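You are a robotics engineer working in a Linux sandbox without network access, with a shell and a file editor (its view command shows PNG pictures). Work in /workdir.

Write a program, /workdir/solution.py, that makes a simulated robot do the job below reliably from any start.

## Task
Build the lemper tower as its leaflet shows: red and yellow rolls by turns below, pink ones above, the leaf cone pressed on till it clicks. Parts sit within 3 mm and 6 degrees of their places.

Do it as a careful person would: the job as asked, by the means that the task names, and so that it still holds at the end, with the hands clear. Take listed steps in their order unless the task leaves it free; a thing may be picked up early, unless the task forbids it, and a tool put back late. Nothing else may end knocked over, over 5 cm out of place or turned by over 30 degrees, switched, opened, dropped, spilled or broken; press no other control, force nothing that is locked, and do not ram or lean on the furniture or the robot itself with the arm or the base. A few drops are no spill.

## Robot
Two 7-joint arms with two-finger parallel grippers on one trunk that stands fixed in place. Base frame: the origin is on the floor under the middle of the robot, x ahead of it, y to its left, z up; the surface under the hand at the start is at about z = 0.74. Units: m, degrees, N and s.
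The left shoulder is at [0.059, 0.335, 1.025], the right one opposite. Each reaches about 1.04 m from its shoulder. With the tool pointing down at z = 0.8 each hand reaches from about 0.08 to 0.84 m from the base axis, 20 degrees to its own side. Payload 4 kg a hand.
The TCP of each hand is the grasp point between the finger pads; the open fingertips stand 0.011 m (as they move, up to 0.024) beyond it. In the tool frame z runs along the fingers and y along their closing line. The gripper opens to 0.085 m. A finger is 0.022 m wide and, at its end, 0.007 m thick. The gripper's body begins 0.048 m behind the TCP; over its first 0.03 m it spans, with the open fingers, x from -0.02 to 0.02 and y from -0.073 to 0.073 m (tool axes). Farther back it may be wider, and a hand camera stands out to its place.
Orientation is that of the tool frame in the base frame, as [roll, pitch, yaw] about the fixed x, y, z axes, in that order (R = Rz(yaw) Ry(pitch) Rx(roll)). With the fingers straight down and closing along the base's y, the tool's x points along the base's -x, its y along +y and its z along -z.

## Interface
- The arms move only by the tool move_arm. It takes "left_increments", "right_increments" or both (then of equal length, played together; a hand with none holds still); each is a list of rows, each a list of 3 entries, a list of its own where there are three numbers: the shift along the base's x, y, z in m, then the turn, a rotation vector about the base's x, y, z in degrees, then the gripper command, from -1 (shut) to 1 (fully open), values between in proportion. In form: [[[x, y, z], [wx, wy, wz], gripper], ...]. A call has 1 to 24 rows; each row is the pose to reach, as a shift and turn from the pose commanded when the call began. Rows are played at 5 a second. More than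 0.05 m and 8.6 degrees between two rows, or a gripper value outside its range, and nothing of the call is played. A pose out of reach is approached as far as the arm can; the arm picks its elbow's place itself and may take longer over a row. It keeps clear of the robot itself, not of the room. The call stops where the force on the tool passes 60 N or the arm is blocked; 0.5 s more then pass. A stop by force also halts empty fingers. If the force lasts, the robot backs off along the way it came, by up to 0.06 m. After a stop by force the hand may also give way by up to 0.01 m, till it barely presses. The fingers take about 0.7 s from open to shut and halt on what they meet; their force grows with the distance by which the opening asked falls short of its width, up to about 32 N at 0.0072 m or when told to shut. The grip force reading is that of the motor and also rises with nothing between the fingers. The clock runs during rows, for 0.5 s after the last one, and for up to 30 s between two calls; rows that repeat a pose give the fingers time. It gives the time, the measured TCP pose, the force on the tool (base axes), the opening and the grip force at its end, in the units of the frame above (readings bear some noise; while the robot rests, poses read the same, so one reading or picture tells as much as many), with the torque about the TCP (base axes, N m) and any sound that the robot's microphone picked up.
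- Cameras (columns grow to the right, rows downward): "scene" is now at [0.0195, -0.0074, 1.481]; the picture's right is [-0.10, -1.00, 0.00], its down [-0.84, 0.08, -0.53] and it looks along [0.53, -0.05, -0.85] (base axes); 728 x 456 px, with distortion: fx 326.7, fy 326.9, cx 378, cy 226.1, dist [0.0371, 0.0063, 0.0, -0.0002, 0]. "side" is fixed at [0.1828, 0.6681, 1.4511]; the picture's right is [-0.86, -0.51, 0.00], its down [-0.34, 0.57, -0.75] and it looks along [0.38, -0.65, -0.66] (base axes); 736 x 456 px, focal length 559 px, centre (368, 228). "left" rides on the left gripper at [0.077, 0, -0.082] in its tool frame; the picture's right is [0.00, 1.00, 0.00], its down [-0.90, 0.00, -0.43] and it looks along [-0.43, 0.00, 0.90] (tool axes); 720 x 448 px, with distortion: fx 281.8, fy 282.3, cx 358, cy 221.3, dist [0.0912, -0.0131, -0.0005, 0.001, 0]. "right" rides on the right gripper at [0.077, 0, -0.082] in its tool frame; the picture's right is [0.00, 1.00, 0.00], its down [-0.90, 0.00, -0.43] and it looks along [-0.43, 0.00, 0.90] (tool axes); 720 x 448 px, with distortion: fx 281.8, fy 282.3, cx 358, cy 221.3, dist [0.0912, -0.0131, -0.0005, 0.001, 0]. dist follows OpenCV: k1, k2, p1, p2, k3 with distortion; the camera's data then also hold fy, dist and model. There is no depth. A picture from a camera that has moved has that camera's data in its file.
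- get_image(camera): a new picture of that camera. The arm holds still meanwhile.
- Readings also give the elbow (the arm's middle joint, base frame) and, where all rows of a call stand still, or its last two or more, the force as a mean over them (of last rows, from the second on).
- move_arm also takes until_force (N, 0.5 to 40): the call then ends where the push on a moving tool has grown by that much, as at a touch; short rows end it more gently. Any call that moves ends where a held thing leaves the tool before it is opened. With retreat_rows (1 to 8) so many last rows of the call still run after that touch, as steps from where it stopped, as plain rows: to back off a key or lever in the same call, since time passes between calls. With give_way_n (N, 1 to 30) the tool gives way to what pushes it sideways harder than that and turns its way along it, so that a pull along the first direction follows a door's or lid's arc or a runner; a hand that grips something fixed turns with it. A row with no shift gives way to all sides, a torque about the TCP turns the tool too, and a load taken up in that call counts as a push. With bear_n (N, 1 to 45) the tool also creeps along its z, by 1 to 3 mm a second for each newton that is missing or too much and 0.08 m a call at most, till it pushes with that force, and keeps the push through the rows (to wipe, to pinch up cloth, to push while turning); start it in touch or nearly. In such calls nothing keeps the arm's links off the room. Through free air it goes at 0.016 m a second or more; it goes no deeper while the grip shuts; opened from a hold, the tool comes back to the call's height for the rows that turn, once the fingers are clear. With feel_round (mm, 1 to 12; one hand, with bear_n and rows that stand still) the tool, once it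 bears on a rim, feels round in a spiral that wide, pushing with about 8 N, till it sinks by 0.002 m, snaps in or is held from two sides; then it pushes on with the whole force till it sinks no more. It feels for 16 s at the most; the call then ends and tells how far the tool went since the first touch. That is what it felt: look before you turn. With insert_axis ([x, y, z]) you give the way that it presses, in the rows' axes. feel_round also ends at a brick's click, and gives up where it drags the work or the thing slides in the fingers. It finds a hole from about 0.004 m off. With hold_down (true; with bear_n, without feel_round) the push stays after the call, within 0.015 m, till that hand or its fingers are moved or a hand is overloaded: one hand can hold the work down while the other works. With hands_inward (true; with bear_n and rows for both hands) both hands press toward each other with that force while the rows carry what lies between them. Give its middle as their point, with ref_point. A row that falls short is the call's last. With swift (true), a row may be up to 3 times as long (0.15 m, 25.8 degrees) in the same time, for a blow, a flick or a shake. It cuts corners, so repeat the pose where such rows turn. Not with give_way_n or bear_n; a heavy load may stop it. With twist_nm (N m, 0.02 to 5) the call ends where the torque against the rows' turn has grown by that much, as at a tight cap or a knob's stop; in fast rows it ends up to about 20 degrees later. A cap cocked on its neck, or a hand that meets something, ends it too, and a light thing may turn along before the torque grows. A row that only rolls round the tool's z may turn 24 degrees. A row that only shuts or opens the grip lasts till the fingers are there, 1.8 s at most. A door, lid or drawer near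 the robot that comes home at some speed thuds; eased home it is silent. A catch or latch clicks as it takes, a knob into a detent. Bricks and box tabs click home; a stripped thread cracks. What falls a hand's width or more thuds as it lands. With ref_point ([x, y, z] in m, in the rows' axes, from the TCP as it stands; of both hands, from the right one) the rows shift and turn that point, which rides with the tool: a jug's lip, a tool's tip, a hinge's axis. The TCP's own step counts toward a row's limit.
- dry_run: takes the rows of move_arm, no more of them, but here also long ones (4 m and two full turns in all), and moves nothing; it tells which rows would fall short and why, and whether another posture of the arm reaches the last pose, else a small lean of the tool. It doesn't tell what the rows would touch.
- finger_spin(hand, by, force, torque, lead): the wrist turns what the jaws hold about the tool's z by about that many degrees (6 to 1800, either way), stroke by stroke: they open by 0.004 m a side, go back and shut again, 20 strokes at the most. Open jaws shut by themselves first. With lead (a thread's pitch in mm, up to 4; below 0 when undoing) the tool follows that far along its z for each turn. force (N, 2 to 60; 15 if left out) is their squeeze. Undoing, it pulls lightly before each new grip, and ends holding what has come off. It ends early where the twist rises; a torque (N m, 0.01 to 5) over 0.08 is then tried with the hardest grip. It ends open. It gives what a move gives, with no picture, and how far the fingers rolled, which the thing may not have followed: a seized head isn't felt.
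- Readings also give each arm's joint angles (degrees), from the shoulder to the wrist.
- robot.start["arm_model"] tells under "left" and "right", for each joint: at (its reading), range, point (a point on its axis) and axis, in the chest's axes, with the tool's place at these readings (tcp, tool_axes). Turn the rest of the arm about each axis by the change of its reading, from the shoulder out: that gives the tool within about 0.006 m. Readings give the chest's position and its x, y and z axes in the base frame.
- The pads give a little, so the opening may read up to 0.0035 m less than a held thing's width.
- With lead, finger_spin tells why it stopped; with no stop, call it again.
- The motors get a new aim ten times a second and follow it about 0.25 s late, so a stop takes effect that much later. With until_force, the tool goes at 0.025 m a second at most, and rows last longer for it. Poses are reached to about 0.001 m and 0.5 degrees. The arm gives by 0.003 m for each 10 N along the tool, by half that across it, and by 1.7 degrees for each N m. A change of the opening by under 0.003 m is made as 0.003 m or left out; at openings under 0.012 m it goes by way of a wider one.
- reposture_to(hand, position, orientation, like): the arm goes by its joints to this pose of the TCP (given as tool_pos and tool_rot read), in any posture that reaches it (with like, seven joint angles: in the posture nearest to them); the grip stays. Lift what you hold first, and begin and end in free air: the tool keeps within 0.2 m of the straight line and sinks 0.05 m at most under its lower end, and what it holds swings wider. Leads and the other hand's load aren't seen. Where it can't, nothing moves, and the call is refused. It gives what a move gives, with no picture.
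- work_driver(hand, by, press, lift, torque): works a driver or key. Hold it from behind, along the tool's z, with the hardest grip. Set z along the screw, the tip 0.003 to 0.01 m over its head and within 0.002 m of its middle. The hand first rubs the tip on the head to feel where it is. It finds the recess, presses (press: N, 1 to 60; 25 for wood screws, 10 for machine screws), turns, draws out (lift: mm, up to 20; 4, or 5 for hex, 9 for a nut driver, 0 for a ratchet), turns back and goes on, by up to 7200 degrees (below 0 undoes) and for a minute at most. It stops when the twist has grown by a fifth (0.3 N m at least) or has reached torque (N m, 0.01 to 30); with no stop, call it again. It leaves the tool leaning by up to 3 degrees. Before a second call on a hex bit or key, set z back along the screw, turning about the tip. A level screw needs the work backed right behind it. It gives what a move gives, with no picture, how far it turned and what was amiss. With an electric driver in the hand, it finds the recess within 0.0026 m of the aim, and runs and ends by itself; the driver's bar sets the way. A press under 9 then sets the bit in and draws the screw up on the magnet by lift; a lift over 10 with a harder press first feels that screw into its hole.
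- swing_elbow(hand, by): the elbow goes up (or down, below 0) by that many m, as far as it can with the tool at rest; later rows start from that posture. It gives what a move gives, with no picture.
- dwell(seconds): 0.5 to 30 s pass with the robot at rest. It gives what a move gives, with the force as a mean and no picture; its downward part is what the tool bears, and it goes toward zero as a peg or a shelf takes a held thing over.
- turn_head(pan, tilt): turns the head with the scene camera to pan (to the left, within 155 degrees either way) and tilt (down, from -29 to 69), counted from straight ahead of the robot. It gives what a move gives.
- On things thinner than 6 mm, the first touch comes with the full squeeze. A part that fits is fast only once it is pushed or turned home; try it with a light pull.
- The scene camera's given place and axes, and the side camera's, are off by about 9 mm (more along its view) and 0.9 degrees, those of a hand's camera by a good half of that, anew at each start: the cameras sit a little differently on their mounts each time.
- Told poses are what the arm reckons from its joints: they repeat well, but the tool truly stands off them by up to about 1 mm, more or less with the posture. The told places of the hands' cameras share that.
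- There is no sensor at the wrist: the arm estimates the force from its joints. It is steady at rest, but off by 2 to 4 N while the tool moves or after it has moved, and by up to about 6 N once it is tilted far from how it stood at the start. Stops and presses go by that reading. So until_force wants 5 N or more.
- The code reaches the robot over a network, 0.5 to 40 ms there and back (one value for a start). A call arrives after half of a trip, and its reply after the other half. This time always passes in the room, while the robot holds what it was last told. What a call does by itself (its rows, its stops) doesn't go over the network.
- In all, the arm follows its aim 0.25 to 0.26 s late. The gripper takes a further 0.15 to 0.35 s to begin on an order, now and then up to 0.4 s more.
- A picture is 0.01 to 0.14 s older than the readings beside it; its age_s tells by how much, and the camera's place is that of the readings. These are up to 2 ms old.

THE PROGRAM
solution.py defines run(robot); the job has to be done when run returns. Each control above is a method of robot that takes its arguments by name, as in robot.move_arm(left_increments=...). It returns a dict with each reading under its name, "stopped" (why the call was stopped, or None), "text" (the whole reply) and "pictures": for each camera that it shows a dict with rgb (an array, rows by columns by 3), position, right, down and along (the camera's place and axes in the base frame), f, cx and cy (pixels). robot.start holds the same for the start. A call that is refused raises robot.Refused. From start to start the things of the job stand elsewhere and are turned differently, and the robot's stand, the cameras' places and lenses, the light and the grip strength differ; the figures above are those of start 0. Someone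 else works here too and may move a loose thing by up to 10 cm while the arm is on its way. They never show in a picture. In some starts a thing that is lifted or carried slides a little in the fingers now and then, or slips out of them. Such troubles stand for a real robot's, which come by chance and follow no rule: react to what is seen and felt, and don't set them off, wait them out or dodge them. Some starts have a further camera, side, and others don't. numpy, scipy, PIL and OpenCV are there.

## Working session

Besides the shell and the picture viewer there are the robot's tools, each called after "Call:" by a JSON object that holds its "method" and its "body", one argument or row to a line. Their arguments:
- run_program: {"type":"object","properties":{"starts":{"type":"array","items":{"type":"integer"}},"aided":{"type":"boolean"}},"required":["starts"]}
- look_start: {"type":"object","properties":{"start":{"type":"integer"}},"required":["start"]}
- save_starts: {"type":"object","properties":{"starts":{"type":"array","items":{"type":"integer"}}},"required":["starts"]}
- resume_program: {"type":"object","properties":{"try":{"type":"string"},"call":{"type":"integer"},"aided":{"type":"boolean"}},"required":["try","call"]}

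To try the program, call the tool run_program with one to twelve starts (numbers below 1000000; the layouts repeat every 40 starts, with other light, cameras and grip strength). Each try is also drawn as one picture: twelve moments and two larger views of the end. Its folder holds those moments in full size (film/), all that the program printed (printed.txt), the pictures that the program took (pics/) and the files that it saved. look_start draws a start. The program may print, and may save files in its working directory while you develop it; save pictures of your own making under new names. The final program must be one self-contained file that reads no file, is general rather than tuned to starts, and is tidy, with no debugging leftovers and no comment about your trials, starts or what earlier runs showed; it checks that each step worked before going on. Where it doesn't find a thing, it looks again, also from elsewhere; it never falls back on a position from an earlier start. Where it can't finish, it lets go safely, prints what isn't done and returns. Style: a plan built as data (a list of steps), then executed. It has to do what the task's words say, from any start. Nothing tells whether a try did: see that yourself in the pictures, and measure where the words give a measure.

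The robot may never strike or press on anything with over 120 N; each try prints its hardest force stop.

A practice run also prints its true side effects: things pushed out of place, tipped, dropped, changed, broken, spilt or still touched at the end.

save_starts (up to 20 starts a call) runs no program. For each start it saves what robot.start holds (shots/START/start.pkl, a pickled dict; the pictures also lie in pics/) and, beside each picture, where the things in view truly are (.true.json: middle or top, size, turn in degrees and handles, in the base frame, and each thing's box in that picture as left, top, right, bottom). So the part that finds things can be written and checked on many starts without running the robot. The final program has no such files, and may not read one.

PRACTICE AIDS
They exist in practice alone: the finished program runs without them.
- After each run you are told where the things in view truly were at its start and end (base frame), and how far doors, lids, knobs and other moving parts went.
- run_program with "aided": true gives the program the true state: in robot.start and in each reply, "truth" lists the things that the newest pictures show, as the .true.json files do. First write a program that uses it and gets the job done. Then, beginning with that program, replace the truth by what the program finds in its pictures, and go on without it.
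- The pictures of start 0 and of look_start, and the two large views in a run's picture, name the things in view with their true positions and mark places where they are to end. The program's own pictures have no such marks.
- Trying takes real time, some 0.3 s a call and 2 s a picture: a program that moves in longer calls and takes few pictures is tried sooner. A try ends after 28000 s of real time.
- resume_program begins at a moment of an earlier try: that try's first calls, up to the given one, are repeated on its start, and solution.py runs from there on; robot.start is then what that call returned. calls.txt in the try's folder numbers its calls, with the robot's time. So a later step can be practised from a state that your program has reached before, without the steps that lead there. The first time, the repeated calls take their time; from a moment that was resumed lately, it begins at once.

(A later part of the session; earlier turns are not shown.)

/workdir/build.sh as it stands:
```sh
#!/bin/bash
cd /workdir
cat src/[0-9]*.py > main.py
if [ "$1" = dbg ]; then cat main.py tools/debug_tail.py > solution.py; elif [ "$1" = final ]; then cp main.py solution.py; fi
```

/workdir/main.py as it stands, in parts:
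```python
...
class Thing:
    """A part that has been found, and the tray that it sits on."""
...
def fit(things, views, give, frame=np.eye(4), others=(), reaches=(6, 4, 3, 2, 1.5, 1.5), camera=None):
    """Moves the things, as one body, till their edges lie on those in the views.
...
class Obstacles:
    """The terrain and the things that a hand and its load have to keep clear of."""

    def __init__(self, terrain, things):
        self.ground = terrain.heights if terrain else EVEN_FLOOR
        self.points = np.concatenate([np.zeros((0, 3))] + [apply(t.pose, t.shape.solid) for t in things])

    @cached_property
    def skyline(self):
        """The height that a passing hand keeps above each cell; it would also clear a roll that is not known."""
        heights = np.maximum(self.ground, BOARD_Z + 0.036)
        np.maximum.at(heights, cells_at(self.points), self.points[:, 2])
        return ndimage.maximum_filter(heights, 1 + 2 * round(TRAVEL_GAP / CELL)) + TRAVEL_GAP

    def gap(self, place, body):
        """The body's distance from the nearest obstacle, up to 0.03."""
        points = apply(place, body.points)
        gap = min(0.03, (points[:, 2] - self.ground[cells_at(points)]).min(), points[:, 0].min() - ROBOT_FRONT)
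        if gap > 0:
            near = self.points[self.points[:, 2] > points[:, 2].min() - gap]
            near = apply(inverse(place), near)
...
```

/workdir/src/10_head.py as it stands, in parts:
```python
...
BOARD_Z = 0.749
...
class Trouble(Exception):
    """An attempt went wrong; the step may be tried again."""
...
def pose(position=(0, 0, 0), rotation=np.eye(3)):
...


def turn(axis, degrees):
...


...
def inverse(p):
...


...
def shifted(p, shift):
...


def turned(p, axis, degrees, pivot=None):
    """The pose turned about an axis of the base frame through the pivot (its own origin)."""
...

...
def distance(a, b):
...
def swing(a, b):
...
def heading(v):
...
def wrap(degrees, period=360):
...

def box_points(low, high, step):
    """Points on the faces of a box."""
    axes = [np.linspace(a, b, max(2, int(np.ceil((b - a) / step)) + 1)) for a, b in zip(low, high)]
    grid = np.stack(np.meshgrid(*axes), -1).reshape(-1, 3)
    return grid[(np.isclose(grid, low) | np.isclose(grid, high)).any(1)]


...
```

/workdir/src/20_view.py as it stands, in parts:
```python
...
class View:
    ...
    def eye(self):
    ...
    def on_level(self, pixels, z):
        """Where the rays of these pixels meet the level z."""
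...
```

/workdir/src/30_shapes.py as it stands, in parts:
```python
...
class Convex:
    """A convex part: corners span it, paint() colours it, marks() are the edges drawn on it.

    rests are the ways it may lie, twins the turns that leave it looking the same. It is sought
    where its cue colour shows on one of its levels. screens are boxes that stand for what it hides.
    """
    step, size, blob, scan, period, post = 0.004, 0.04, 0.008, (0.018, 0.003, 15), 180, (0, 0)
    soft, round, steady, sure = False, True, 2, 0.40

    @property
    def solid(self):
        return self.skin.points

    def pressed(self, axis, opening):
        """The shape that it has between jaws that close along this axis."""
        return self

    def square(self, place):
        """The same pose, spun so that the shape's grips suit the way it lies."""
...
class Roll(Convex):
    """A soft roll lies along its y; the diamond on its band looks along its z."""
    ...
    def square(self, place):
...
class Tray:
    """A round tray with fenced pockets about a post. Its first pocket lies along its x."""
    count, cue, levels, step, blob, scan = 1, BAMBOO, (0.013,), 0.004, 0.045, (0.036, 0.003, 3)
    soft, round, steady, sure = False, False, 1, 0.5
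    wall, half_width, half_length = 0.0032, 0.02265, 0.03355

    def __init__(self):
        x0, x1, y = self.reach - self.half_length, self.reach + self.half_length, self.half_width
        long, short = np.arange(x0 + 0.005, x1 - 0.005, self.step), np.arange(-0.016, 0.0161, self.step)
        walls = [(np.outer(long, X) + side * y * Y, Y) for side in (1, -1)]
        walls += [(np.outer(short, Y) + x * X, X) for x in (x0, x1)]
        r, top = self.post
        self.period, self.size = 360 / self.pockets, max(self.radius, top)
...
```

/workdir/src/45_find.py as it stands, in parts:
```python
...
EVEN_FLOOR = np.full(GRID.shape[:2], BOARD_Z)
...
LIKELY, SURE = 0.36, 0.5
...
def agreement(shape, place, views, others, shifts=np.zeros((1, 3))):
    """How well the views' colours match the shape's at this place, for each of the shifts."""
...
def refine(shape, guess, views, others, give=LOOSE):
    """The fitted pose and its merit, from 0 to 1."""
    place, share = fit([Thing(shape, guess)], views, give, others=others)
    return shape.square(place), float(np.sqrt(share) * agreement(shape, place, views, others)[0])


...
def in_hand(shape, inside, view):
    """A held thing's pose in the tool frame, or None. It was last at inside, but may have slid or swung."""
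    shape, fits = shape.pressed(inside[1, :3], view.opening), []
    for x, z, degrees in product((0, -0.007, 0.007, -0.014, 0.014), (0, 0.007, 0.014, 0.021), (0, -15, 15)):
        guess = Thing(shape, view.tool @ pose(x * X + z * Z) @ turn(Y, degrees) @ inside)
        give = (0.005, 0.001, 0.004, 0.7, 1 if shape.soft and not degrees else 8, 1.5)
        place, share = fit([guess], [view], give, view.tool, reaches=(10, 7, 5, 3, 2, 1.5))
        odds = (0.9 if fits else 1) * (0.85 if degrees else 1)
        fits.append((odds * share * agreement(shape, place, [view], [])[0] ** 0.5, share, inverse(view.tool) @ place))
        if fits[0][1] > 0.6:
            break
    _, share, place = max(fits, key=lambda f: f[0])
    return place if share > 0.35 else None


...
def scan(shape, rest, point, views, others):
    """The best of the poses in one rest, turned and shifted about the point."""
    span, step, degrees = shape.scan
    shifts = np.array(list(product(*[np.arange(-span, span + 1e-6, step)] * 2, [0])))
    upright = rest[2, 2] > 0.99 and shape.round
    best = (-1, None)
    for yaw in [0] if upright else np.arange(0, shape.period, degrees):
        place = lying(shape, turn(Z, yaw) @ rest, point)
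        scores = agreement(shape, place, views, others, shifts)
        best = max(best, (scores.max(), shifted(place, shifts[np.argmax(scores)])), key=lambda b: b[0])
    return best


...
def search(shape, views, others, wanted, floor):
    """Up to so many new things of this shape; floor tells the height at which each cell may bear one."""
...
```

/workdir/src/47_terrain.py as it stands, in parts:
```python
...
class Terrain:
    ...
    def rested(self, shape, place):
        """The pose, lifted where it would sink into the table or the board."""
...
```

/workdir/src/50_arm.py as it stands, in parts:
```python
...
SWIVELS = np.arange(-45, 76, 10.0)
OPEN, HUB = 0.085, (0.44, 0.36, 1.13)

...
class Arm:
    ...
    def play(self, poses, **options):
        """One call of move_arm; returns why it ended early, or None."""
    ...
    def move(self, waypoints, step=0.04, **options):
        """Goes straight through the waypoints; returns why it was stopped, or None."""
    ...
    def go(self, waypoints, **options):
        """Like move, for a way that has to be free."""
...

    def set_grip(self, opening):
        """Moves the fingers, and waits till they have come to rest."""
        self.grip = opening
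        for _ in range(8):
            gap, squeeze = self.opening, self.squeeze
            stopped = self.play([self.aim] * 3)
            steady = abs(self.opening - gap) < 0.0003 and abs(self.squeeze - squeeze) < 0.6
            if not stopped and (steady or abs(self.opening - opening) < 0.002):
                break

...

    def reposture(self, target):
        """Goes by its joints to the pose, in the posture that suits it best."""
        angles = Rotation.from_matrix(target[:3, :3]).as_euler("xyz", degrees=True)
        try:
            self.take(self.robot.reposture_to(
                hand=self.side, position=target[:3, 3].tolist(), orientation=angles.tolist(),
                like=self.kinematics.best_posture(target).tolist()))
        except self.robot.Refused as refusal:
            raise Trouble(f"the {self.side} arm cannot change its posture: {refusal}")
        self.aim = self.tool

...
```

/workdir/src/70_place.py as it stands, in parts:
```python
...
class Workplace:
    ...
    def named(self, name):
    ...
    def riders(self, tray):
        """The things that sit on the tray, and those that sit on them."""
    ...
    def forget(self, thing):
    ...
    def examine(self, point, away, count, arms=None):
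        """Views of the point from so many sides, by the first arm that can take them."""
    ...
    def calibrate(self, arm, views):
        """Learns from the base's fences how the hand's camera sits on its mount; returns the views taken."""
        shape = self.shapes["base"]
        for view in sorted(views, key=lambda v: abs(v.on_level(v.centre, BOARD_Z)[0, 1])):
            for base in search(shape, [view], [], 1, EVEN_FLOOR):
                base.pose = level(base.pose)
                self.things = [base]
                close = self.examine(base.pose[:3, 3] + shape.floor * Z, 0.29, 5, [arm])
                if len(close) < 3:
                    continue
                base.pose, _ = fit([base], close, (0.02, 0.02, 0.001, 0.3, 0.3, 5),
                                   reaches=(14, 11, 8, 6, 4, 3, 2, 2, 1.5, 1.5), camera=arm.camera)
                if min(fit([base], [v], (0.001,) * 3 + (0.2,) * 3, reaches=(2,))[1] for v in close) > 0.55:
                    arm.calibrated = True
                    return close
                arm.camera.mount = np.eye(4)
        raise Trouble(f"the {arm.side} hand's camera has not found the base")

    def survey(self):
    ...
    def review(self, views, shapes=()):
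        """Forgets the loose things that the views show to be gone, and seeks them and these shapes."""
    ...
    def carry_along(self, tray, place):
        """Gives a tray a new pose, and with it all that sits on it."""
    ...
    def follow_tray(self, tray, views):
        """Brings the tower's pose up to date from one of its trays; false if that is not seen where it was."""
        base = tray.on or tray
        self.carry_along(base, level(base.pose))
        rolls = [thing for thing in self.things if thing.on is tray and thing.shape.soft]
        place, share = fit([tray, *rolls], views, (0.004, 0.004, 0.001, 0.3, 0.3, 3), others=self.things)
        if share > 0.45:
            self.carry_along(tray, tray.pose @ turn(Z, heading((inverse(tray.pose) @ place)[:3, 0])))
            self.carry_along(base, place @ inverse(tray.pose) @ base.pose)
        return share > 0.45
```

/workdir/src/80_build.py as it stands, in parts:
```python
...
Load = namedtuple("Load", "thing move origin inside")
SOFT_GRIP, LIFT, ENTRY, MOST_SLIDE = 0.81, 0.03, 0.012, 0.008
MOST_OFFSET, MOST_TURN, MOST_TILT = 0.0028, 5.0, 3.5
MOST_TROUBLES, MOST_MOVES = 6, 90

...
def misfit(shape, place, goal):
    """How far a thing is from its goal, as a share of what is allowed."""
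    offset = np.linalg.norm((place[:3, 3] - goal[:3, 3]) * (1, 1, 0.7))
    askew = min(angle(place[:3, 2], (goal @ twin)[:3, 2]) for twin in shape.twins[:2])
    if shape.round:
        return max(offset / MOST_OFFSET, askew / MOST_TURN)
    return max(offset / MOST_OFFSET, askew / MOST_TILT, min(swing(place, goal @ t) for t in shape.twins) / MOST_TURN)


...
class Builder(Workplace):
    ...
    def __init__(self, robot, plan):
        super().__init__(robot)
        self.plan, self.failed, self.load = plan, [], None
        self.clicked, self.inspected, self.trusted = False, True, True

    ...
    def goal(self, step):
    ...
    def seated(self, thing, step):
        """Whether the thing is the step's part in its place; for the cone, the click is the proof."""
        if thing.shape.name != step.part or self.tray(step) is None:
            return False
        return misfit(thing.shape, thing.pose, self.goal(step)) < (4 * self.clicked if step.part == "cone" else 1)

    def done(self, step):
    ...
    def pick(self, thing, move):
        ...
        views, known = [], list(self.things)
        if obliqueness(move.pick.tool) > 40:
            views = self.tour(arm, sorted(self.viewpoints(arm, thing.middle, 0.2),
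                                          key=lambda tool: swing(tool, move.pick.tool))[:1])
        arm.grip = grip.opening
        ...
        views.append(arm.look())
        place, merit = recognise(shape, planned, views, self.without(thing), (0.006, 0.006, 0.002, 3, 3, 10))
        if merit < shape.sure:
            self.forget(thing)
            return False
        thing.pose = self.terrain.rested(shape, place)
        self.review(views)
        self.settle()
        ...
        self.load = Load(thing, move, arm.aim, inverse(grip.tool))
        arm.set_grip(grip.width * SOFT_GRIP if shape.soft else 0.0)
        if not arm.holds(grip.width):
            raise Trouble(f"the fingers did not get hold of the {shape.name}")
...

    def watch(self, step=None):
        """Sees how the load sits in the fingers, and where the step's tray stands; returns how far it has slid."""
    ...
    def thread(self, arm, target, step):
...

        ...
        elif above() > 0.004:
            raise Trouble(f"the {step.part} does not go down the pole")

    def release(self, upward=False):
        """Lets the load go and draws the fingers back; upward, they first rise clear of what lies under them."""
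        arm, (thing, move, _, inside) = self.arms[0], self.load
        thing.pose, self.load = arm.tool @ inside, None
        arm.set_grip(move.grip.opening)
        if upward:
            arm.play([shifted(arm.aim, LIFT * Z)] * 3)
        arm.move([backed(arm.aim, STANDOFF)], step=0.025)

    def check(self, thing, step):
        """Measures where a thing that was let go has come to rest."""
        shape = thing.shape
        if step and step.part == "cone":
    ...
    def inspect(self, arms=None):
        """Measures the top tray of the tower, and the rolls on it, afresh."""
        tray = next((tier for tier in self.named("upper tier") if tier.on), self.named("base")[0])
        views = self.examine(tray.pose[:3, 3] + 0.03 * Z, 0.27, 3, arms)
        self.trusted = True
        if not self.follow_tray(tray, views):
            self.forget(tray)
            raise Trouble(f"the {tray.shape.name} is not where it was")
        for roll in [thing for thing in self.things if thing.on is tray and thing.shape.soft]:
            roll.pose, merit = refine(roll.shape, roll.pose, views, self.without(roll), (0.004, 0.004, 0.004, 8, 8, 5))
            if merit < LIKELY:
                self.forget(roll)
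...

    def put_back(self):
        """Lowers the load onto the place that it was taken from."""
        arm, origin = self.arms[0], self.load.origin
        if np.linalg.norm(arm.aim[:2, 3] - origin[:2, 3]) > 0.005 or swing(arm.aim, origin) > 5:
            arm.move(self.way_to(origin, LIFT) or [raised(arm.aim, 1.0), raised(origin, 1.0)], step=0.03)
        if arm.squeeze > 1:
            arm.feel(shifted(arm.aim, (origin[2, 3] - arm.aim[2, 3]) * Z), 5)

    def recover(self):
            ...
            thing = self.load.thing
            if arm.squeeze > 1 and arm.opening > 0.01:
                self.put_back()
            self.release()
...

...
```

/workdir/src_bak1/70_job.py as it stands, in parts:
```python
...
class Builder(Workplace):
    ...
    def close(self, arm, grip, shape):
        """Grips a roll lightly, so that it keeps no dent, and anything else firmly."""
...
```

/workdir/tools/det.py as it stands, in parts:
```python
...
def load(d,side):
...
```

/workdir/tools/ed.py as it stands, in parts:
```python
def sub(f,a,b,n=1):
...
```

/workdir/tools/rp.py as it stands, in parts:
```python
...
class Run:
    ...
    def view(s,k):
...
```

```bash
cd /workdir; cat tools/ed.py; cp -r src src_bak4; cat > /tmp/e1.py <<'E'
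import sys; sys.path.insert(0,'tools')
from ed import *
A,B,P,F,S='src/50_arm.py','src/80_build.py','src/70_place.py','src/45_find.py','src/30_shapes.py'
s=open(A).read()
a=s.index('    def set_grip(self, opening):'); b=s.index('    def reposture(self, target):')
s=s[:a]+'''    def set_grip(self, opening, readings=1):
        """Moves the fingers and waits till they rest for so many readings; squeeze is then the mean of these."""
        self.grip, squeezes = opening, []
        for _ in range(readings + 8):
            gap = self.opening
            stopped = self.play([self.aim] * 3)
            squeezes = [*squeezes, self.squeeze] if not stopped and abs(self.opening - gap) < 0.0006 else []
            if len(squeezes) == readings:
                self.squeeze = float(np.mean(squeezes))
                break

    def pinch(self, width):
        """Takes a soft thing so lightly that it bears the jaws' overshoot; tighter only if it hardly presses back."""
        for share in (0.80, 0.775, 0.75):
            self.set_grip(share * width + OVERSHOOT, 4)
            if self.squeeze > 0.9:
                break
            self.set_grip(width + 0.006)

    def holds(self, width):
        if self.squeeze < 0.6:
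            self.set_grip(self.grip, 3)
        return 0.7 < self.opening / width < 1.15 and self.squeeze > 0.35

'''+s[b:]
s=s.replace("OPEN, HUB = 0.085, (0.44, 0.36, 1.13)","OPEN, OVERSHOOT, HUB = 0.085, 0.0048, (0.44, 0.36, 1.13)")
open(A,'w').write(s)

sub(B,"SOFT_GRIP, LIFT, ENTRY, MOST_SLIDE = 0.81, 0.03, 0.012, 0.008","LIFT, ENTRY, MOST_SLIDE = 0.03, 0.012, 0.008")
sub(B,"MOST_OFFSET, MOST_TURN, MOST_TILT = 0.0028, 5.0, 3.5\nMOST_TROUBLES, MOST_MOVES = 6, 90","MOST_OFFSET, MOST_TILT = 0.0028, 3.5\nMOST_TROUBLES, MOST_MOVES = 10, 120")
sub(B,"""        return max(offset / MOST_OFFSET, askew / MOST_TURN)
    return max(offset / MOST_OFFSET, askew / MOST_TILT, min(swing(place, goal @ t) for t in shape.twins) / MOST_TURN)""",
"""        return max(offset / MOST_OFFSET, askew / shape.leeway)
    return max(offset / MOST_OFFSET, askew / MOST_TILT, min(swing(place, goal @ t) for t in shape.twins) / shape.leeway)""")
sub(S,"""    soft, round, steady, sure = False, True, 2, 0.40
""","""    soft, round, steady, sure, leeway = False, True, 2, 0.40, 5.0
""")
sub(S,"""    soft, round, steady, sure = False, False, 1, 0.5
""","""    soft, round, steady, sure, leeway = False, False, 1, 0.5, 2.5
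""")
sub(B,"""        return misfit(thing.shape, thing.pose, self.goal(step)) < (4 * self.clicked if step.part == "cone" else 1)
""","""        allowed = 4 * self.clicked if step.part == "cone" else 2.3 if self.riders(thing) else 1
        return misfit(thing.shape, thing.pose, self.goal(step)) < allowed
""")
sub(B,"""        self.plan, self.failed, self.load = plan, [], None
""","""        self.plan, self.failed, self.doubted, self.load = plan, [], [], None
""")
sub(B,"""        if merit < shape.sure:
            self.forget(thing)
            return False
        thing.pose = self.terrain.rested(shape, place)
        self.review(views)""","""        if merit < (LIKELY if any(distance(planned, earlier) < 0.006 for earlier in self.doubted) else shape.sure):
            self.doubted.append(planned)
            self.forget(thing)
            return False
        thing.pose = self.terrain.rested(shape, place)
        self.review(views)""")
sub(B,"""        arm.set_grip(grip.width * SOFT_GRIP if shape.soft else 0.0)
""","""        if shape.soft:
            arm.pinch(grip.width)
        else:
            arm.set_grip(0.0)
""")
sub(B,"""            raise Trouble(f"the {step.part} does not go down the pole")
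""","""            raise Trouble(f"the {step.part} does not go down the pole")
        elif not self.load.thing.shape.round:
            self.true_up(self.goal(step))

    def true_up(self, goal):
        \"\"\"Turns the held tray on the pole till its pockets stand as they should.\"\"\"
        arm, thing = self.arms[0], self.load.thing
        for _ in range(3):
            self.watch()
            error = wrap(heading(goal[:3, 0]) - heading(thing.pose[:3, 0]), thing.shape.period)
            if abs(error) < 1:
                break
            arm.go([turned(arm.aim, Z, error, thing.pose[:3, 3])])
""")
sub(B,"""        tray = next((tier for tier in self.named("upper tier") if tier.on), self.named("base")[0])
        views = self.examine(tray.pose[:3, 3] + 0.03 * Z, 0.27, 3, arms)
        self.trusted = True
        if not self.follow_tray(tray, views):
""","""        self.trusted = True
        tray = next(iter([tier for tier in self.named("upper tier") if tier.on] + self.named("base")), None)
        if tray is None:
            raise Trouble("the tower is not to be seen")
        views = self.examine(tray.pose[:3, 3] + 0.03 * Z, 0.27, 3, arms)
        if not (self.follow_tray(tray, views) or self.relocate(tray, views)):
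""")
sub(B,"""        arm, origin = self.arms[0], self.load.origin
""","""        arm, (_, move, origin, _) = self.arms[0], self.load
""")
sub(B,"        if arm.squeeze > 1:\n","        if arm.holds(move.grip.width):\n")
sub(B,"            if arm.squeeze > 1 and arm.opening > 0.01:\n","            if arm.holds(self.load.move.grip.width):\n")

sub(P,"""        return share > 0.45
""","""        return share > 0.45

    def relocate(self, tray, views):
        \"\"\"Like follow_tray, for a tower that has been pushed aside; it is first sought by its colours.\"\"\"
        base, rolls = tray.on or tray, [thing for thing in self.riders(tray) if thing.shape.soft]
        nudges, best = square_grid(0.018, 0.003), (0, np.eye(4))
        for shift, yaw in product(square_grid(0.108, 0.036), (0, -6, 6, -12, 12)):
            change = shifted(turned(base.pose, Z, yaw), shift) @ inverse(base.pose)
            moved = [Thing(thing.shape, change @ thing.pose) for thing in (tray, *rolls)]
            scores = sum(agreement(thing.shape, thing.pose, views[:2], [], nudges) for thing in moved)
            best = max(best, (scores.max(), shifted(change, nudges[np.argmax(scores)])), key=lambda b: b[0])
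        before = base.pose
        self.carry_along(base, best[1] @ before)
        if self.follow_tray(tray, views):
            return True
        self.carry_along(base, before)
        return False
""")
sub(F,"""    span, step, degrees = shape.scan
    shifts = np.array(list(product(*[np.arange(-span, span + 1e-6, step)] * 2, [0])))
""","""    span, step, degrees = shape.scan
    shifts = square_grid(span, step)
""")
sub('src/10_head.py',"def box_points(","""def square_grid(span, step):
    \"\"\"Level shifts of up to span each way.\"\"\"
    return np.array(list(product(*[np.arange(-span, span + 1e-6, step)] * 2, [0])))


def box_points(""")
sub(F,'''    """The fitted pose and its merit, from 0 to 1."""
    place, share = fit([Thing(shape, guess)], views, give, others=others)
    return shape.square(place), float(np.sqrt(share) * agreement(shape, place, views, others)[0])
''','''    """The fitted pose and its merit, from 0 to 1. A soft thing is also tried narrower, as a grip may leave it."""
    best = (guess, -1.0)
    for form in [shape, *shape.dented] if shape.soft else [shape]:
        place, share = fit([Thing(form, guess)], views, give, others=others)
        merit = float(np.sqrt(share) * agreement(form, place, views, others)[0])
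        if merit < best[1] + 0.01:
            break
        best = (shape.square(place), merit)
        if not 0.28 < merit < 0.74:
            break
    return best
''')
sub(S,"""    def pressed(self, axis, opening):
        closing = np.abs(axis) > 0.8""","""    @cached_property
    def dented(self):
        return [Roll(self.cue, np.array([share, 1, 1])) for share in (0.96, 0.92, 0.88)]

    def pressed(self, axis, opening):
        closing = np.abs(axis) > 0.8""")
sub(F,"""    for x, z, degrees in product((0, -0.007, 0.007, -0.014, 0.014), (0, 0.007, 0.014, 0.021), (0, -15, 15)):
        guess = Thing(shape, view.tool @ pose(x * X + z * Z) @ turn(Y, degrees) @ inside)
""","""    spins = (0, -6, 6) if isinstance(shape, Tray) else (0,)
    for x, z, degrees, spin in product((0, -0.007, 0.007, -0.014, 0.014), (0, 0.007, 0.014, 0.021), (0, -15, 15), spins):
        guess = Thing(shape, view.tool @ pose(x * X + z * Z) @ turn(Y, degrees) @ inside @ turn(Z, spin))
""")
sub(F,"""        if fits[0][1] > 0.6:
            break
    _, share""","""        if max(share for _, share, _ in fits[:len(spins)]) > 0.6:
            break
    _, share""")
# calibration: the newest view is tried first after a failure
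sub(P,"""        for view in sorted(views, key=lambda v: abs(v.on_level(v.centre, BOARD_Z)[0, 1])):
            for base in search(shape, [view], [], 1, EVEN_FLOOR):
""","""        views = sorted(views, key=lambda v: abs(v.on_level(v.centre, BOARD_Z)[0, 1]))
        for _ in range(len(views)):
            for base in search(shape, [views.pop(0)], [], 1, EVEN_FLOOR):
""")
sub(P,"""                arm.camera.mount = np.eye(4)
""","""                arm.camera.mount = np.eye(4)
                views.insert(0, close[-1])
""")
E
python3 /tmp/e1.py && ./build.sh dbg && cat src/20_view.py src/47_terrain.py
```

```text
def sub(f,a,b,n=1):
    f='/workdir/src/'+f if not f.startswith(('/','tools')) else f
    s=open(f).read(); assert a in s,(f,a); assert n==0 or s.count(a)==1,('many',f,a); open(f,'w').write(s.replace(a,b))
def between(f,a,b,new):
    f='/workdir/src/'+f if not f.startswith(('/','tools')) else f
    s=open(f).read(); i=s.index(a); j=s.index(b,i+1) if b else len(s); open(f,'w').write(s[:i]+new+s[j:])Traceback (most recent call last):
  File "/tmp/e1.py", line 34, in <module>
    sub(B,"SOFT_GRIP, LIFT, ENTRY, MOST_SLIDE = 0.81, 0.03, 0.012, 0.008","LIFT, ENTRY, MOST_SLIDE = 0.03, 0.012, 0.008")
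    ~~~^^^^^^^^^^^^^^^^^^^^^^^^^^^^^^^^^^^^^^^^^^^^^^^^^^^^^^^^^^^^^^^^^^^^^^^^^^^^^^^^^^^^^^^^^^^^^^^^^^^^^^^^^^^^^^^^^^
  File "/workdir/tools/ed.py", line 3, in sub
    s=open(f).read(); assert a in s,(f,a); assert n==0 or s.count(a)==1,('many',f,a); open(f,'w').write(s.replace(a,b))
      ~~~~^^^
FileNotFoundError: [Errno 2] No such file or directory: '/workdir/src/src/80_build.py'
```

```bash
cd /workdir; cp src_bak4/50_arm.py src/50_arm.py; sed -i "s#'src/#'/workdir/src/#g" /tmp/e1.py; python3 /tmp/e1.py && ./build.sh dbg && cat src/20_view.py src/47_terrain.py
```

```text
# ---------------------------------------------------------------------------------- pictures

COLOURS = ("table", "wood", "bamboo", "green", "red", "yellow", "pink", "white", "dark")
TABLE, WOOD, BAMBOO, GREEN, RED, YELLOW, PINK, WHITE, DARK = range(len(COLOURS))
WOOD_CHROMA = np.array([0.25, -0.40])
TABLE_CHROMA = np.array([-0.155, 0.03])


def log_colours(rgb):
    """ln(R/G), ln(B/G) and ln(G) of each pixel."""
    red, green, blue = np.log(cv2.GaussianBlur(rgb, (0, 0), 0.7) + 6).transpose(2, 0, 1)
    return red - green, blue - green, green


class Camera:
    """What is learnt about one camera: how it sits on its mount, and its colour cast."""

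    def __init__(self):
        self.mount = np.eye(4)
        self.counts = np.zeros((200, 200))

    def cast(self, a, b, light):
        """The chroma shift that puts the board's and the table's colours where they belong."""
        lit = light > 4.0
        self.counts += np.histogram2d(a[lit], b[lit], 200, [(-1, 1)] * 2)[0]
        density = np.sqrt(ndimage.gaussian_filter(self.counts, 1.5))
        shifts = np.mgrid[-15:16, -15:16].reshape(2, -1).T
        wood, table = (density[tuple((shifts + np.floor(c * 100 + 100).astype(int)).T)]
                       for c in (WOOD_CHROMA, TABLE_CHROMA))
        return shifts[np.argmax(wood * table)] / 100

    def classify(self, rgb):
        """How much each pixel looks like each of COLOURS, from 0 to 1."""
        a, b, light = log_colours(rgb)
        da, db = self.cast(a, b, light) + WOOD_CHROMA
        a, b = a - da, b - db
        table = ramp(np.hypot(a + 0.41, b - 0.42), 0.15, 0.09) * ramp(light, 3.6, 4.0)
        brown = ramp(np.abs(b + 0.03), 0.30, 0.20) * ramp(light, 3.4, 3.8)
        wood = brown * ramp(a, -0.085, -0.045) * ramp(a, 0.25, 0.15)
        maps = [table,
                wood,
                brown * ramp(a, -0.045, -0.085) * ramp(a, -0.30, -0.22) + wood / 2,
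                ramp(a, -0.17, -0.29) * ramp(b + a, -0.02, -0.16),
                ramp(a, 0.35, 0.55),
                ramp(b, -0.35, -0.6) * ramp(a, -0.26, -0.16),
                ramp(a + b, 0.25, 0.45) * ramp(b, 0.2, 0.33) * ramp(a, 0.55, 0.40),
                ramp(np.hypot(a + 0.2, b - 0.27), 0.22, 0.12) * ramp(light, 4.5, 4.9),
                ramp(light, 4.4, 3.9)]
        return np.stack(maps, -1).astype(np.float32)


class View:
    """A hand camera's picture, with the camera's place and the hand that is in the way."""

    def __init__(self, picture, camera, tool, opening):
        self.camera, self.tool, self.opening = camera, tool, opening
        axes = np.array([picture["right"], picture["down"], picture["along"]], float).T
        self.told = pose(picture["position"], Rotation.from_matrix(axes).as_matrix())
        self.focal = np.array([picture["f"], picture.get("fy", picture["f"])])
        self.centre = np.array([picture["cx"], picture["cy"]])
        self.dist = np.array(picture.get("dist", np.zeros(5)), float)
        rgb = picture["rgb"].astype(np.float32)
        self.size = np.array(rgb.shape[1::-1])
        self.rgb = cv2.GaussianBlur(rgb, (0, 0), 0.6)
        self.maps = (camera.classify(rgb) * 255).astype(np.uint8)

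    @property
    def pose(self):
        return self.told @ self.camera.mount

    @property
    def eye(self):
        return self.pose[:3, 3]

    def pixels(self, local):
        """The pixels of points that are given in the camera's own frame."""
        xy = local[..., :2] / np.maximum(local[..., 2:], 1e-3)
        x, y = xy[..., 0], xy[..., 1]
        k1, k2, p1, p2, k3 = self.dist
        r = np.minimum(x * x + y * y, 3.0)
        gain = 1 + r * (k1 + r * (k2 + r * k3))
        bent = np.stack([x * gain + 2 * p1 * x * y + p2 * (r + 2 * x * x),
                         y * gain + 2 * p2 * x * y + p1 * (r + 2 * y * y)], -1)
        return bent * self.focal + self.centre

    def project(self, points):
        return self.pixels(apply(inverse(self.pose), points))

    def on_level(self, pixels, z):
        """Where the rays of these pixels meet the level z."""
        matrix = np.array([[self.focal[0], 0, self.centre[0]], [0, self.focal[1], self.centre[1]], [0, 0, 1]])
        xy = cv2.undistortPoints(np.array(pixels, float).reshape(-1, 1, 2), matrix, self.dist).reshape(-1, 2)
        rays = np.c_[xy, np.ones(len(xy))] @ self.pose[:3, :3].T
        return self.eye + rays * ((z - self.eye[2]) / np.minimum(rays[:, 2], -1e-3))[:, None]

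    def inside(self, pixels, border=3):
        return ((pixels > border) & (pixels < self.size - 1 - border)).all(-1)

    def colour(self, pixels, which):
        """How much the pixels look like the colour, or each like its own colour."""
        at = np.clip(np.rint(pixels), 0, self.size - 1).astype(int)
        return self.maps[at[..., 1], at[..., 0], which] / 255

    def sees(self, points, others=()):
        """Which points lie in the picture and behind neither the hand nor one of the things."""
        seen = self.inside(self.project(points))
        eye = self.eye
        screens = [(self.tool, gripper_boxes(self.opening)[:8] + [[-0.002], [0.002]])]
        if len(points):
            middle = points.mean(0)
            ray, spread = unit(middle - eye), np.linalg.norm(points - middle, axis=1).max()
            for thing in others:
                offset = thing.pose[:3, 3] - eye
                if offset @ offset - (offset @ ray) ** 2 < (spread + thing.shape.size) ** 2:
                    screens.append((thing.pose, thing.shape.screens))
        for place, boxes in screens:
            back = inverse(place)
            seen[seen] = ~behind_boxes(apply(back, eye), apply(back, points[seen]), boxes)
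        return seen

    def cover(self, things):
        """The pixels that show the things, with a little to spare."""
        mask = np.zeros(self.size[::-1], np.uint8)
        for thing in things:
            r, top = thing.shape.post
            for corners in (thing.shape.corners, box_points((-r, -r, 0), (r, r, top), 1)):
                local = apply(inverse(self.pose) @ thing.pose, corners)
                if local[:, 2].min() > 0.02:
                    cv2.fillConvexPoly(mask, cv2.convexHull(np.rint(self.pixels(local)).astype(np.int32)), 1)
        return cv2.dilate(mask, np.ones((9, 9))) > 0



# ----------------------------------------------------------------------------------- terrain

def largest(mask):
    labels, count = ndimage.label(mask)
    return labels == 1 + np.argmax(np.bincount(labels.ravel(), minlength=2)[1:]) if count else mask


def board_cells(evidence):
    """The cells of the board: where its rectangle covers the most evidence."""
    size = max(evidence.shape)
    best = (-np.inf, None)
    for degrees in np.arange(-90, 90, 0.5):
        matrix = cv2.getRotationMatrix2D((evidence.shape[1] / 2, evidence.shape[0] / 2), degrees, 1)
        matrix[1, 2] += (size - evidence.shape[0]) / 2
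        sums = cv2.blur(cv2.warpAffine(evidence, matrix, (size, size)), tuple(round(s / CELL) | 1 for s in BOARD_SIZE[::-1]))
        _, score, _, at = cv2.minMaxLoc(sums)
        best = max(best, (score, matrix - np.c_[np.zeros((2, 2)), at]), key=lambda b: b[0])
    rows, columns = np.indices(evidence.shape)
    offsets = np.stack([columns, rows, np.ones_like(rows)], -1) @ best[1].T * CELL
    return (np.abs(offsets) < np.array(BOARD_SIZE[::-1]) / 2).all(-1)


def cells_at(points):
    cells = np.rint((points[..., :2] - GRID[0, 0, :2]) / CELL).astype(int)
    return tuple(np.moveaxis(np.clip(cells, 0, np.array(GRID.shape[:2]) - 1), -1, 0))


class Terrain:
    """What is not a part: the table, the board, the leaflet and other clutter, as heights on the grid."""
    tall, leaflet_slope = 0.28, 3.0

    def __init__(self, views):
        table, white = top_view(views, TABLE_Z, [TABLE, WHITE])
        self.unseen = ~ndimage.binary_closing(np.isfinite(table).any(0), iterations=2)
        bare = ndimage.binary_opening((table > 0.7).any(0))
        outline = np.zeros(bare.shape, np.uint8)
        cv2.fillConvexPoly(outline, cv2.convexHull(np.argwhere(largest(bare))[:, ::-1].astype(np.int32)), 1)
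        self.table = outline > 0
        wood, table = top_view(views, BOARD_Z, [WOOD, TABLE])
        self.board = board_cells(((average(wood) - average(table)) * self.table).astype(np.float32))
        self.support = np.where(self.board, BOARD_Z, TABLE_Z)
        foreign = ndimage.binary_opening(self.table & ~bare & ~self.board & ~self.unseen, iterations=2)
        front = largest(foreign & (average(white) > 0.3))
        self.leaflet = np.maximum.accumulate(ndimage.binary_closing(front, iterations=4))
        self.area = grown(self.table, 0.02) & ~self.leaflet
        self.lay_out(np.zeros(bare.shape))

    def lay_out(self, clutter):
        """Sets the heights. The leaflet leans back from its foot."""
        leaflet = np.minimum(np.cumsum(self.leaflet, 0) * CELL * self.leaflet_slope, self.tall)
        self.taken = self.leaflet | (clutter > 0)
        self.heights = ndimage.maximum_filter(
            np.maximum(self.support, TABLE_Z + np.where(self.leaflet, leaflet, clutter)), 3)

    def rested(self, shape, place):
        """The pose, lifted where it would sink into the table or the board."""
        corners = apply(place, shape.corners)
        support = ndimage.minimum_filter(self.support, 5)[cells_at(corners)]
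        return shifted(place, max(0, (support - corners[:, 2]).max() - 0.0005) * Z)

    def ground(self, views, points, things):
        """Through which points some view sees the table or the board, and which points any view sees."""
        table, wood = samples(views, points, [TABLE, WOOD], things)
        board = grown(self.board, CELL)
        for layer, view in zip(wood, views):
            rays = points - view.eye
            layer *= board[cells_at(view.eye + rays * ((BOARD_Z - view.eye[2]) / np.minimum(rays[:, 2:], -1e-3)))]
        return (table + wood > 0.7).any(0), np.isfinite(table).any(0)

    def measure(self, views, things):
        """Gives the clutter, which is all that the things do not account for, the heights it may have."""
        inner = ~grown(~self.table, 0.01) & ~footprints(things, 0.003) & ~self.leaflet
        free, seen = self.ground(views, GRID[inner] + self.support[inner][:, None] * Z, things)
        clutter = np.zeros_like(inner)
        clutter[inner] = seen & ~free
        clutter = ndimage.binary_opening(clutter, np.ones((3, 3)))
        levels = np.r_[0.004:0.06:0.006, 0.06:self.tall:0.02]
        points = (GRID[clutter][:, None] + (TABLE_Z + levels)[:, None] * Z).reshape(-1, 3)
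        free = self.ground(views, points, things)[0].reshape(-1, len(levels))
        heights = np.zeros(inner.shape)
        heights[clutter] = np.where(free.any(1), levels[free.argmax(1)], self.tall)
        self.flatten_sieve(heights, average(top_view(views, TABLE_Z, [WOOD, YELLOW], things).sum(0)))
        self.lay_out(np.where(self.unseen, self.tall, heights))

    @staticmethod
    def flatten_sieve(heights, golden):
        """A small round golden patch is the sieve disc, which is flat but for its knob."""
        labels, count = ndimage.label(heights > 0)
        for patch in (labels == k + 1 for k in range(count)):
            middle, radius = cv2.minEnclosingCircle(GRID[patch][:, :2].astype(np.float32) * 1000)
            if 30 < radius < 55 and golden[patch].mean() > 0.3:
                knob = np.linalg.norm(GRID[patch][:, :2] * 1000 - middle, axis=1) < 10
                heights[patch] = np.where(knob, 0.021, 0.004)
```

Call:
{"method": "run_program", "body": {
  "starts": [7,22,3,4],
  "aided": true
}}

```text
start 7: the program ran to its end; ended at 725 s after 372 calls; force stops 0; side effects: none; picture: runs/031_start7/film.png
truly, at the start (base frame, m): tower base middle [0.432, 0.035, 0.816], turned -91.0 degrees; bamboo spacer middle [0.284, -0.362, 0.769], turned 128.0 degrees; upper tier middle [0.428, -0.205, 0.773], turned -91.0 degrees; red party roll middle [0.28, 0.22, 0.759], turned -137.0 degrees; yellow party roll middle [0.354, 0.306, 0.766], turned -95.0 degrees; red party roll middle [0.424, 0.369, 0.766], turned -63.0 degrees; yellow party roll middle [0.55, 0.458, 0.766], turned -158.0 degrees; red party roll middle [0.52, 0.303, 0.766], turned -95.0 degrees; yellow party roll middle [0.41, 0.211, 0.766], turned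 -6.0 degrees; pink party roll middle [0.331, 0.402, 0.766], turned 54.0 degrees; pink party roll middle [0.437, 0.305, 0.766], turned -95.0 degrees; pink party roll middle [0.511, 0.203, 0.766], turned 44.0 degrees; leaf cone middle [0.452, -0.355, 0.762], turned 175.0 degrees; tower parts board middle [0.432, 0.035, 0.744], turned -91.0 degrees
truly, at the end (base frame, m): tower base middle [0.432, 0.035, 0.816], turned -91.0 degrees; bamboo spacer middle [0.432, 0.035, 0.79], turned 34.0 degrees; upper tier middle [0.431, 0.035, 0.843], turned 30.0 degrees; red party roll middle [0.468, -0.03, 0.778], turned -152.0 degrees; yellow party roll middle [0.394, -0.028, 0.778], turned 149.0 degrees; red party roll middle [0.357, 0.036, 0.778], turned 88.0 degrees; yellow party roll middle [0.395, 0.101, 0.778], turned 29.0 degrees; red party roll middle [0.47, 0.099, 0.778], turned -31.0 degrees; yellow party roll middle [0.507, 0.034, 0.778], turned -91.0 degrees; pink party roll middle [0.407, -0.008, 0.843], turned -29.0 degrees; pink party roll middle [0.408, 0.078, 0.843], turned -150.0 degrees; pink party roll middle [0.482, 0.035, 0.843], turned 90.0 degrees; leaf cone middle [0.432, 0.035, 0.905], turned -75.0 degrees; drip pan middle [0.569, -0.635, 0.75], turned -90.0 degrees; sieve disc middle [0.545, -0.485, 0.75], turned -90.0 degrees
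[371] The tower is built.
pics 101 real 864s

start 22: the program ran to its end; ended at 906 s after 480 calls; force stops 0; side effects: none; picture: runs/031_start22/film.png
truly, at the start (base frame, m): tower base middle [0.63, -0.096, 0.816], turned -91.0 degrees; bamboo spacer middle [0.504, -0.492, 0.778], turned 156.0 degrees; upper tier middle [0.627, -0.336, 0.773], turned -91.0 degrees; red party roll middle [0.549, 0.106, 0.766], turned -4.0 degrees; yellow party roll middle [0.521, 0.243, 0.766], turned 106.0 degrees; red party roll middle [0.611, 0.311, 0.766], turned 169.0 degrees; yellow party roll middle [0.712, 0.31, 0.766], turned 9.0 degrees; red party roll middle [0.716, 0.191, 0.766], turned -102.0 degrees; yellow party roll middle [0.637, 0.106, 0.766], turned -8.0 degrees; pink party roll middle [0.528, 0.328, 0.766], turned -24.0 degrees; pink party roll middle [0.634, 0.174, 0.766], turned -95.0 degrees; pink party roll middle [0.716, 0.088, 0.766], turned -89.0 degrees; leaf cone middle [0.719, -0.508, 0.762], turned 33.0 degrees; tower parts board middle [0.63, -0.096, 0.744], turned -91.0 degrees
truly, at the end (base frame, m): tower base middle [0.631, -0.095, 0.816], turned -91.0 degrees; bamboo spacer middle [0.63, -0.095, 0.79], turned 99.0 degrees; upper tier middle [0.63, -0.096, 0.843], turned 149.0 degrees; red party roll middle [0.669, -0.031, 0.778], turned 150.0 degrees; yellow party roll middle [0.705, -0.096, 0.778], turned 89.0 degrees; red party roll middle [0.556, -0.095, 0.778], turned -90.0 degrees; yellow party roll middle [0.593, -0.16, 0.778], turned -31.0 degrees; red party roll middle [0.667, -0.161, 0.778], turned 29.0 degrees; yellow party roll middle [0.594, -0.03, 0.778], turned -151.0 degrees; pink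 party roll middle [0.604, -0.137, 0.843], turned -32.0 degrees; pink party roll middle [0.607, -0.053, 0.843], turned -151.0 degrees; pink party roll middle [0.68, -0.095, 0.843], turned -90.0 degrees; leaf cone middle [0.631, -0.095, 0.905], turned -166.0 degrees
[239] Trouble: the fingers did not get hold of the yellow roll.
[479] The tower is built.
pics 112 real 1035s

start 3: the program ran to its end; ended at 856 s after 461 calls; force stops 0; side effects: none; picture: runs/031_start3/film.png
truly, at the start (base frame, m): tower base middle [0.477, -0.104, 0.816], turned -176.0 degrees; bamboo spacer middle [0.458, -0.5, 0.778], turned -165.0 degrees; upper tier middle [0.468, -0.34, 0.773], turned -89.0 degrees; red party roll middle [0.332, 0.066, 0.764], turned -87.0 degrees; yellow party roll middle [0.343, 0.172, 0.766], turned -173.0 degrees; red party roll middle [0.409, 0.276, 0.766], turned -79.0 degrees; yellow party roll middle [0.489, 0.323, 0.766], turned 36.0 degrees; red party roll middle [0.572, 0.266, 0.766], turned 83.0 degrees; yellow party roll middle [0.464, 0.085, 0.766], turned -87.0 degrees; pink party roll middle [0.275, 0.29, 0.757], turned -161.0 degrees; pink party roll middle [0.443, 0.165, 0.766], turned 120.0 degrees; pink party roll middle [0.576, 0.1, 0.766], turned 158.0 degrees; leaf cone middle [0.561, -0.518, 0.762], turned -39.0 degrees; tower parts board middle [0.466, -0.1, 0.744], turned -89.0 degrees; tower leaflet middle [0.768, 0.08, 0.873], turned -93.0 degrees
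truly, at the end (base frame, m): tower base middle [0.477, -0.103, 0.816], turned -176.0 degrees; bamboo spacer middle [0.477, -0.103, 0.79], turned -72.0 degrees; upper tier middle [0.477, -0.103, 0.843], turned 3.0 degrees; red party roll middle [0.41, -0.071, 0.778], turned 64.0 degrees; yellow party roll middle [0.415, -0.145, 0.778], turned 124.0 degrees; red party roll middle [0.539, -0.062, 0.778], turned -57.0 degrees; yellow party roll middle [0.472, -0.028, 0.778], turned -176.0 degrees; red party roll middle [0.482, -0.177, 0.778], turned 4.0 degrees; yellow party roll middle [0.545, -0.136, 0.778], turned -116.0 degrees; pink party roll middle [0.475, -0.054, 0.843], turned -177.0 degrees; pink party roll middle [0.435, -0.13, 0.843], turned -57.0 degrees; pink party roll middle [0.521, -0.125, 0.843], turned 63.0 degrees; leaf cone middle [0.477, -0.103, 0.905], turned -101.0 degrees; sieve disc middle [0.595, -0.635, 0.75], turned -90.0 degrees
[264] Trouble: the left arm was stopped: stopped in row 10 (left hand): the held thing left the tool; the commanded pose is now the measured one.
[460] The tower is built.
pics 113 real 1041s

start 4: the program ran to its end; ended at 1111 s after 573 calls; force stops 0; side effects: none; picture: runs/031_start4/film.png
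truly, at the start (base frame, m): tower base middle [0.623, 0.053, 0.816], turned -90.0 degrees; bamboo spacer middle [0.527, -0.413, 0.752], turned -2.0 degrees; upper tier middle [0.621, -0.187, 0.773], turned -90.0 degrees; red party roll middle [0.541, 0.239, 0.766], turned -87.0 degrees; yellow party roll middle [0.492, 0.344, 0.764], turned 99.0 degrees; red party roll middle [0.625, 0.408, 0.766], turned -88.0 degrees; yellow party roll middle [0.682, 0.462, 0.766], turned 95.0 degrees; red party roll middle [0.708, 0.322, 0.766], turned -94.0 degrees; yellow party roll middle [0.624, 0.238, 0.766], turned -88.0 degrees; pink party roll middle [0.544, 0.476, 0.766], turned 71.0 degrees; pink party roll middle [0.593, 0.31, 0.766], turned 21.0 degrees; pink party roll middle [0.707, 0.237, 0.766], turned -88.0 degrees; leaf cone middle [0.663, -0.387, 0.759], turned -29.0 degrees; tower parts board middle [0.623, 0.053, 0.744], turned -90.0 degrees
truly, at the end (base frame, m): tower base middle [0.623, 0.053, 0.816], turned -90.0 degrees; bamboo spacer middle [0.624, 0.053, 0.79], turned 143.0 degrees; upper tier middle [0.623, 0.054, 0.843], turned 30.0 degrees; red party roll middle [0.548, 0.054, 0.778], turned 89.0 degrees; yellow party roll middle [0.585, -0.011, 0.778], turned -31.0 degrees; red party roll middle [0.66, 0.117, 0.778], turned -31.0 degrees; yellow party roll middle [0.586, 0.119, 0.778], turned -150.0 degrees; red party roll middle [0.66, -0.011, 0.778], turned 29.0 degrees; yellow party roll middle [0.697, 0.053, 0.778], turned -91.0 degrees; pink party roll middle [0.674, 0.053, 0.843], turned 90.0 degrees; pink party roll middle [0.598, 0.009, 0.843], turned -30.0 degrees; pink party roll middle [0.599, 0.096, 0.843], turned -151.0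 degrees; leaf cone middle [0.623, 0.053, 0.905], turned -135.0 degrees
[81] Trouble: the left arm was stopped: stopped in row 11 (left hand): the held thing left the tool; the commanded pose is now the measured one.
[131] Trouble: the left arm was stopped: stopped in row 12 (left hand): the held thing left the tool; the commanded pose is now the measured one.
[161] Trouble: the left arm was stopped: stopped in row 9 (left hand): the held thing left the tool; the commanded pose is now the measured one.
[389] Trouble: the left arm was stopped: stopped in row 5 (left hand): the held thing left the tool; the commanded pose is now the measured one.
[490] Trouble: the left arm was stopped: stopped in row 5 (left hand): the held thing left the tool; the commanded pose is now the measured one.
[572] The tower is built.
pics 142 real 1225s
```

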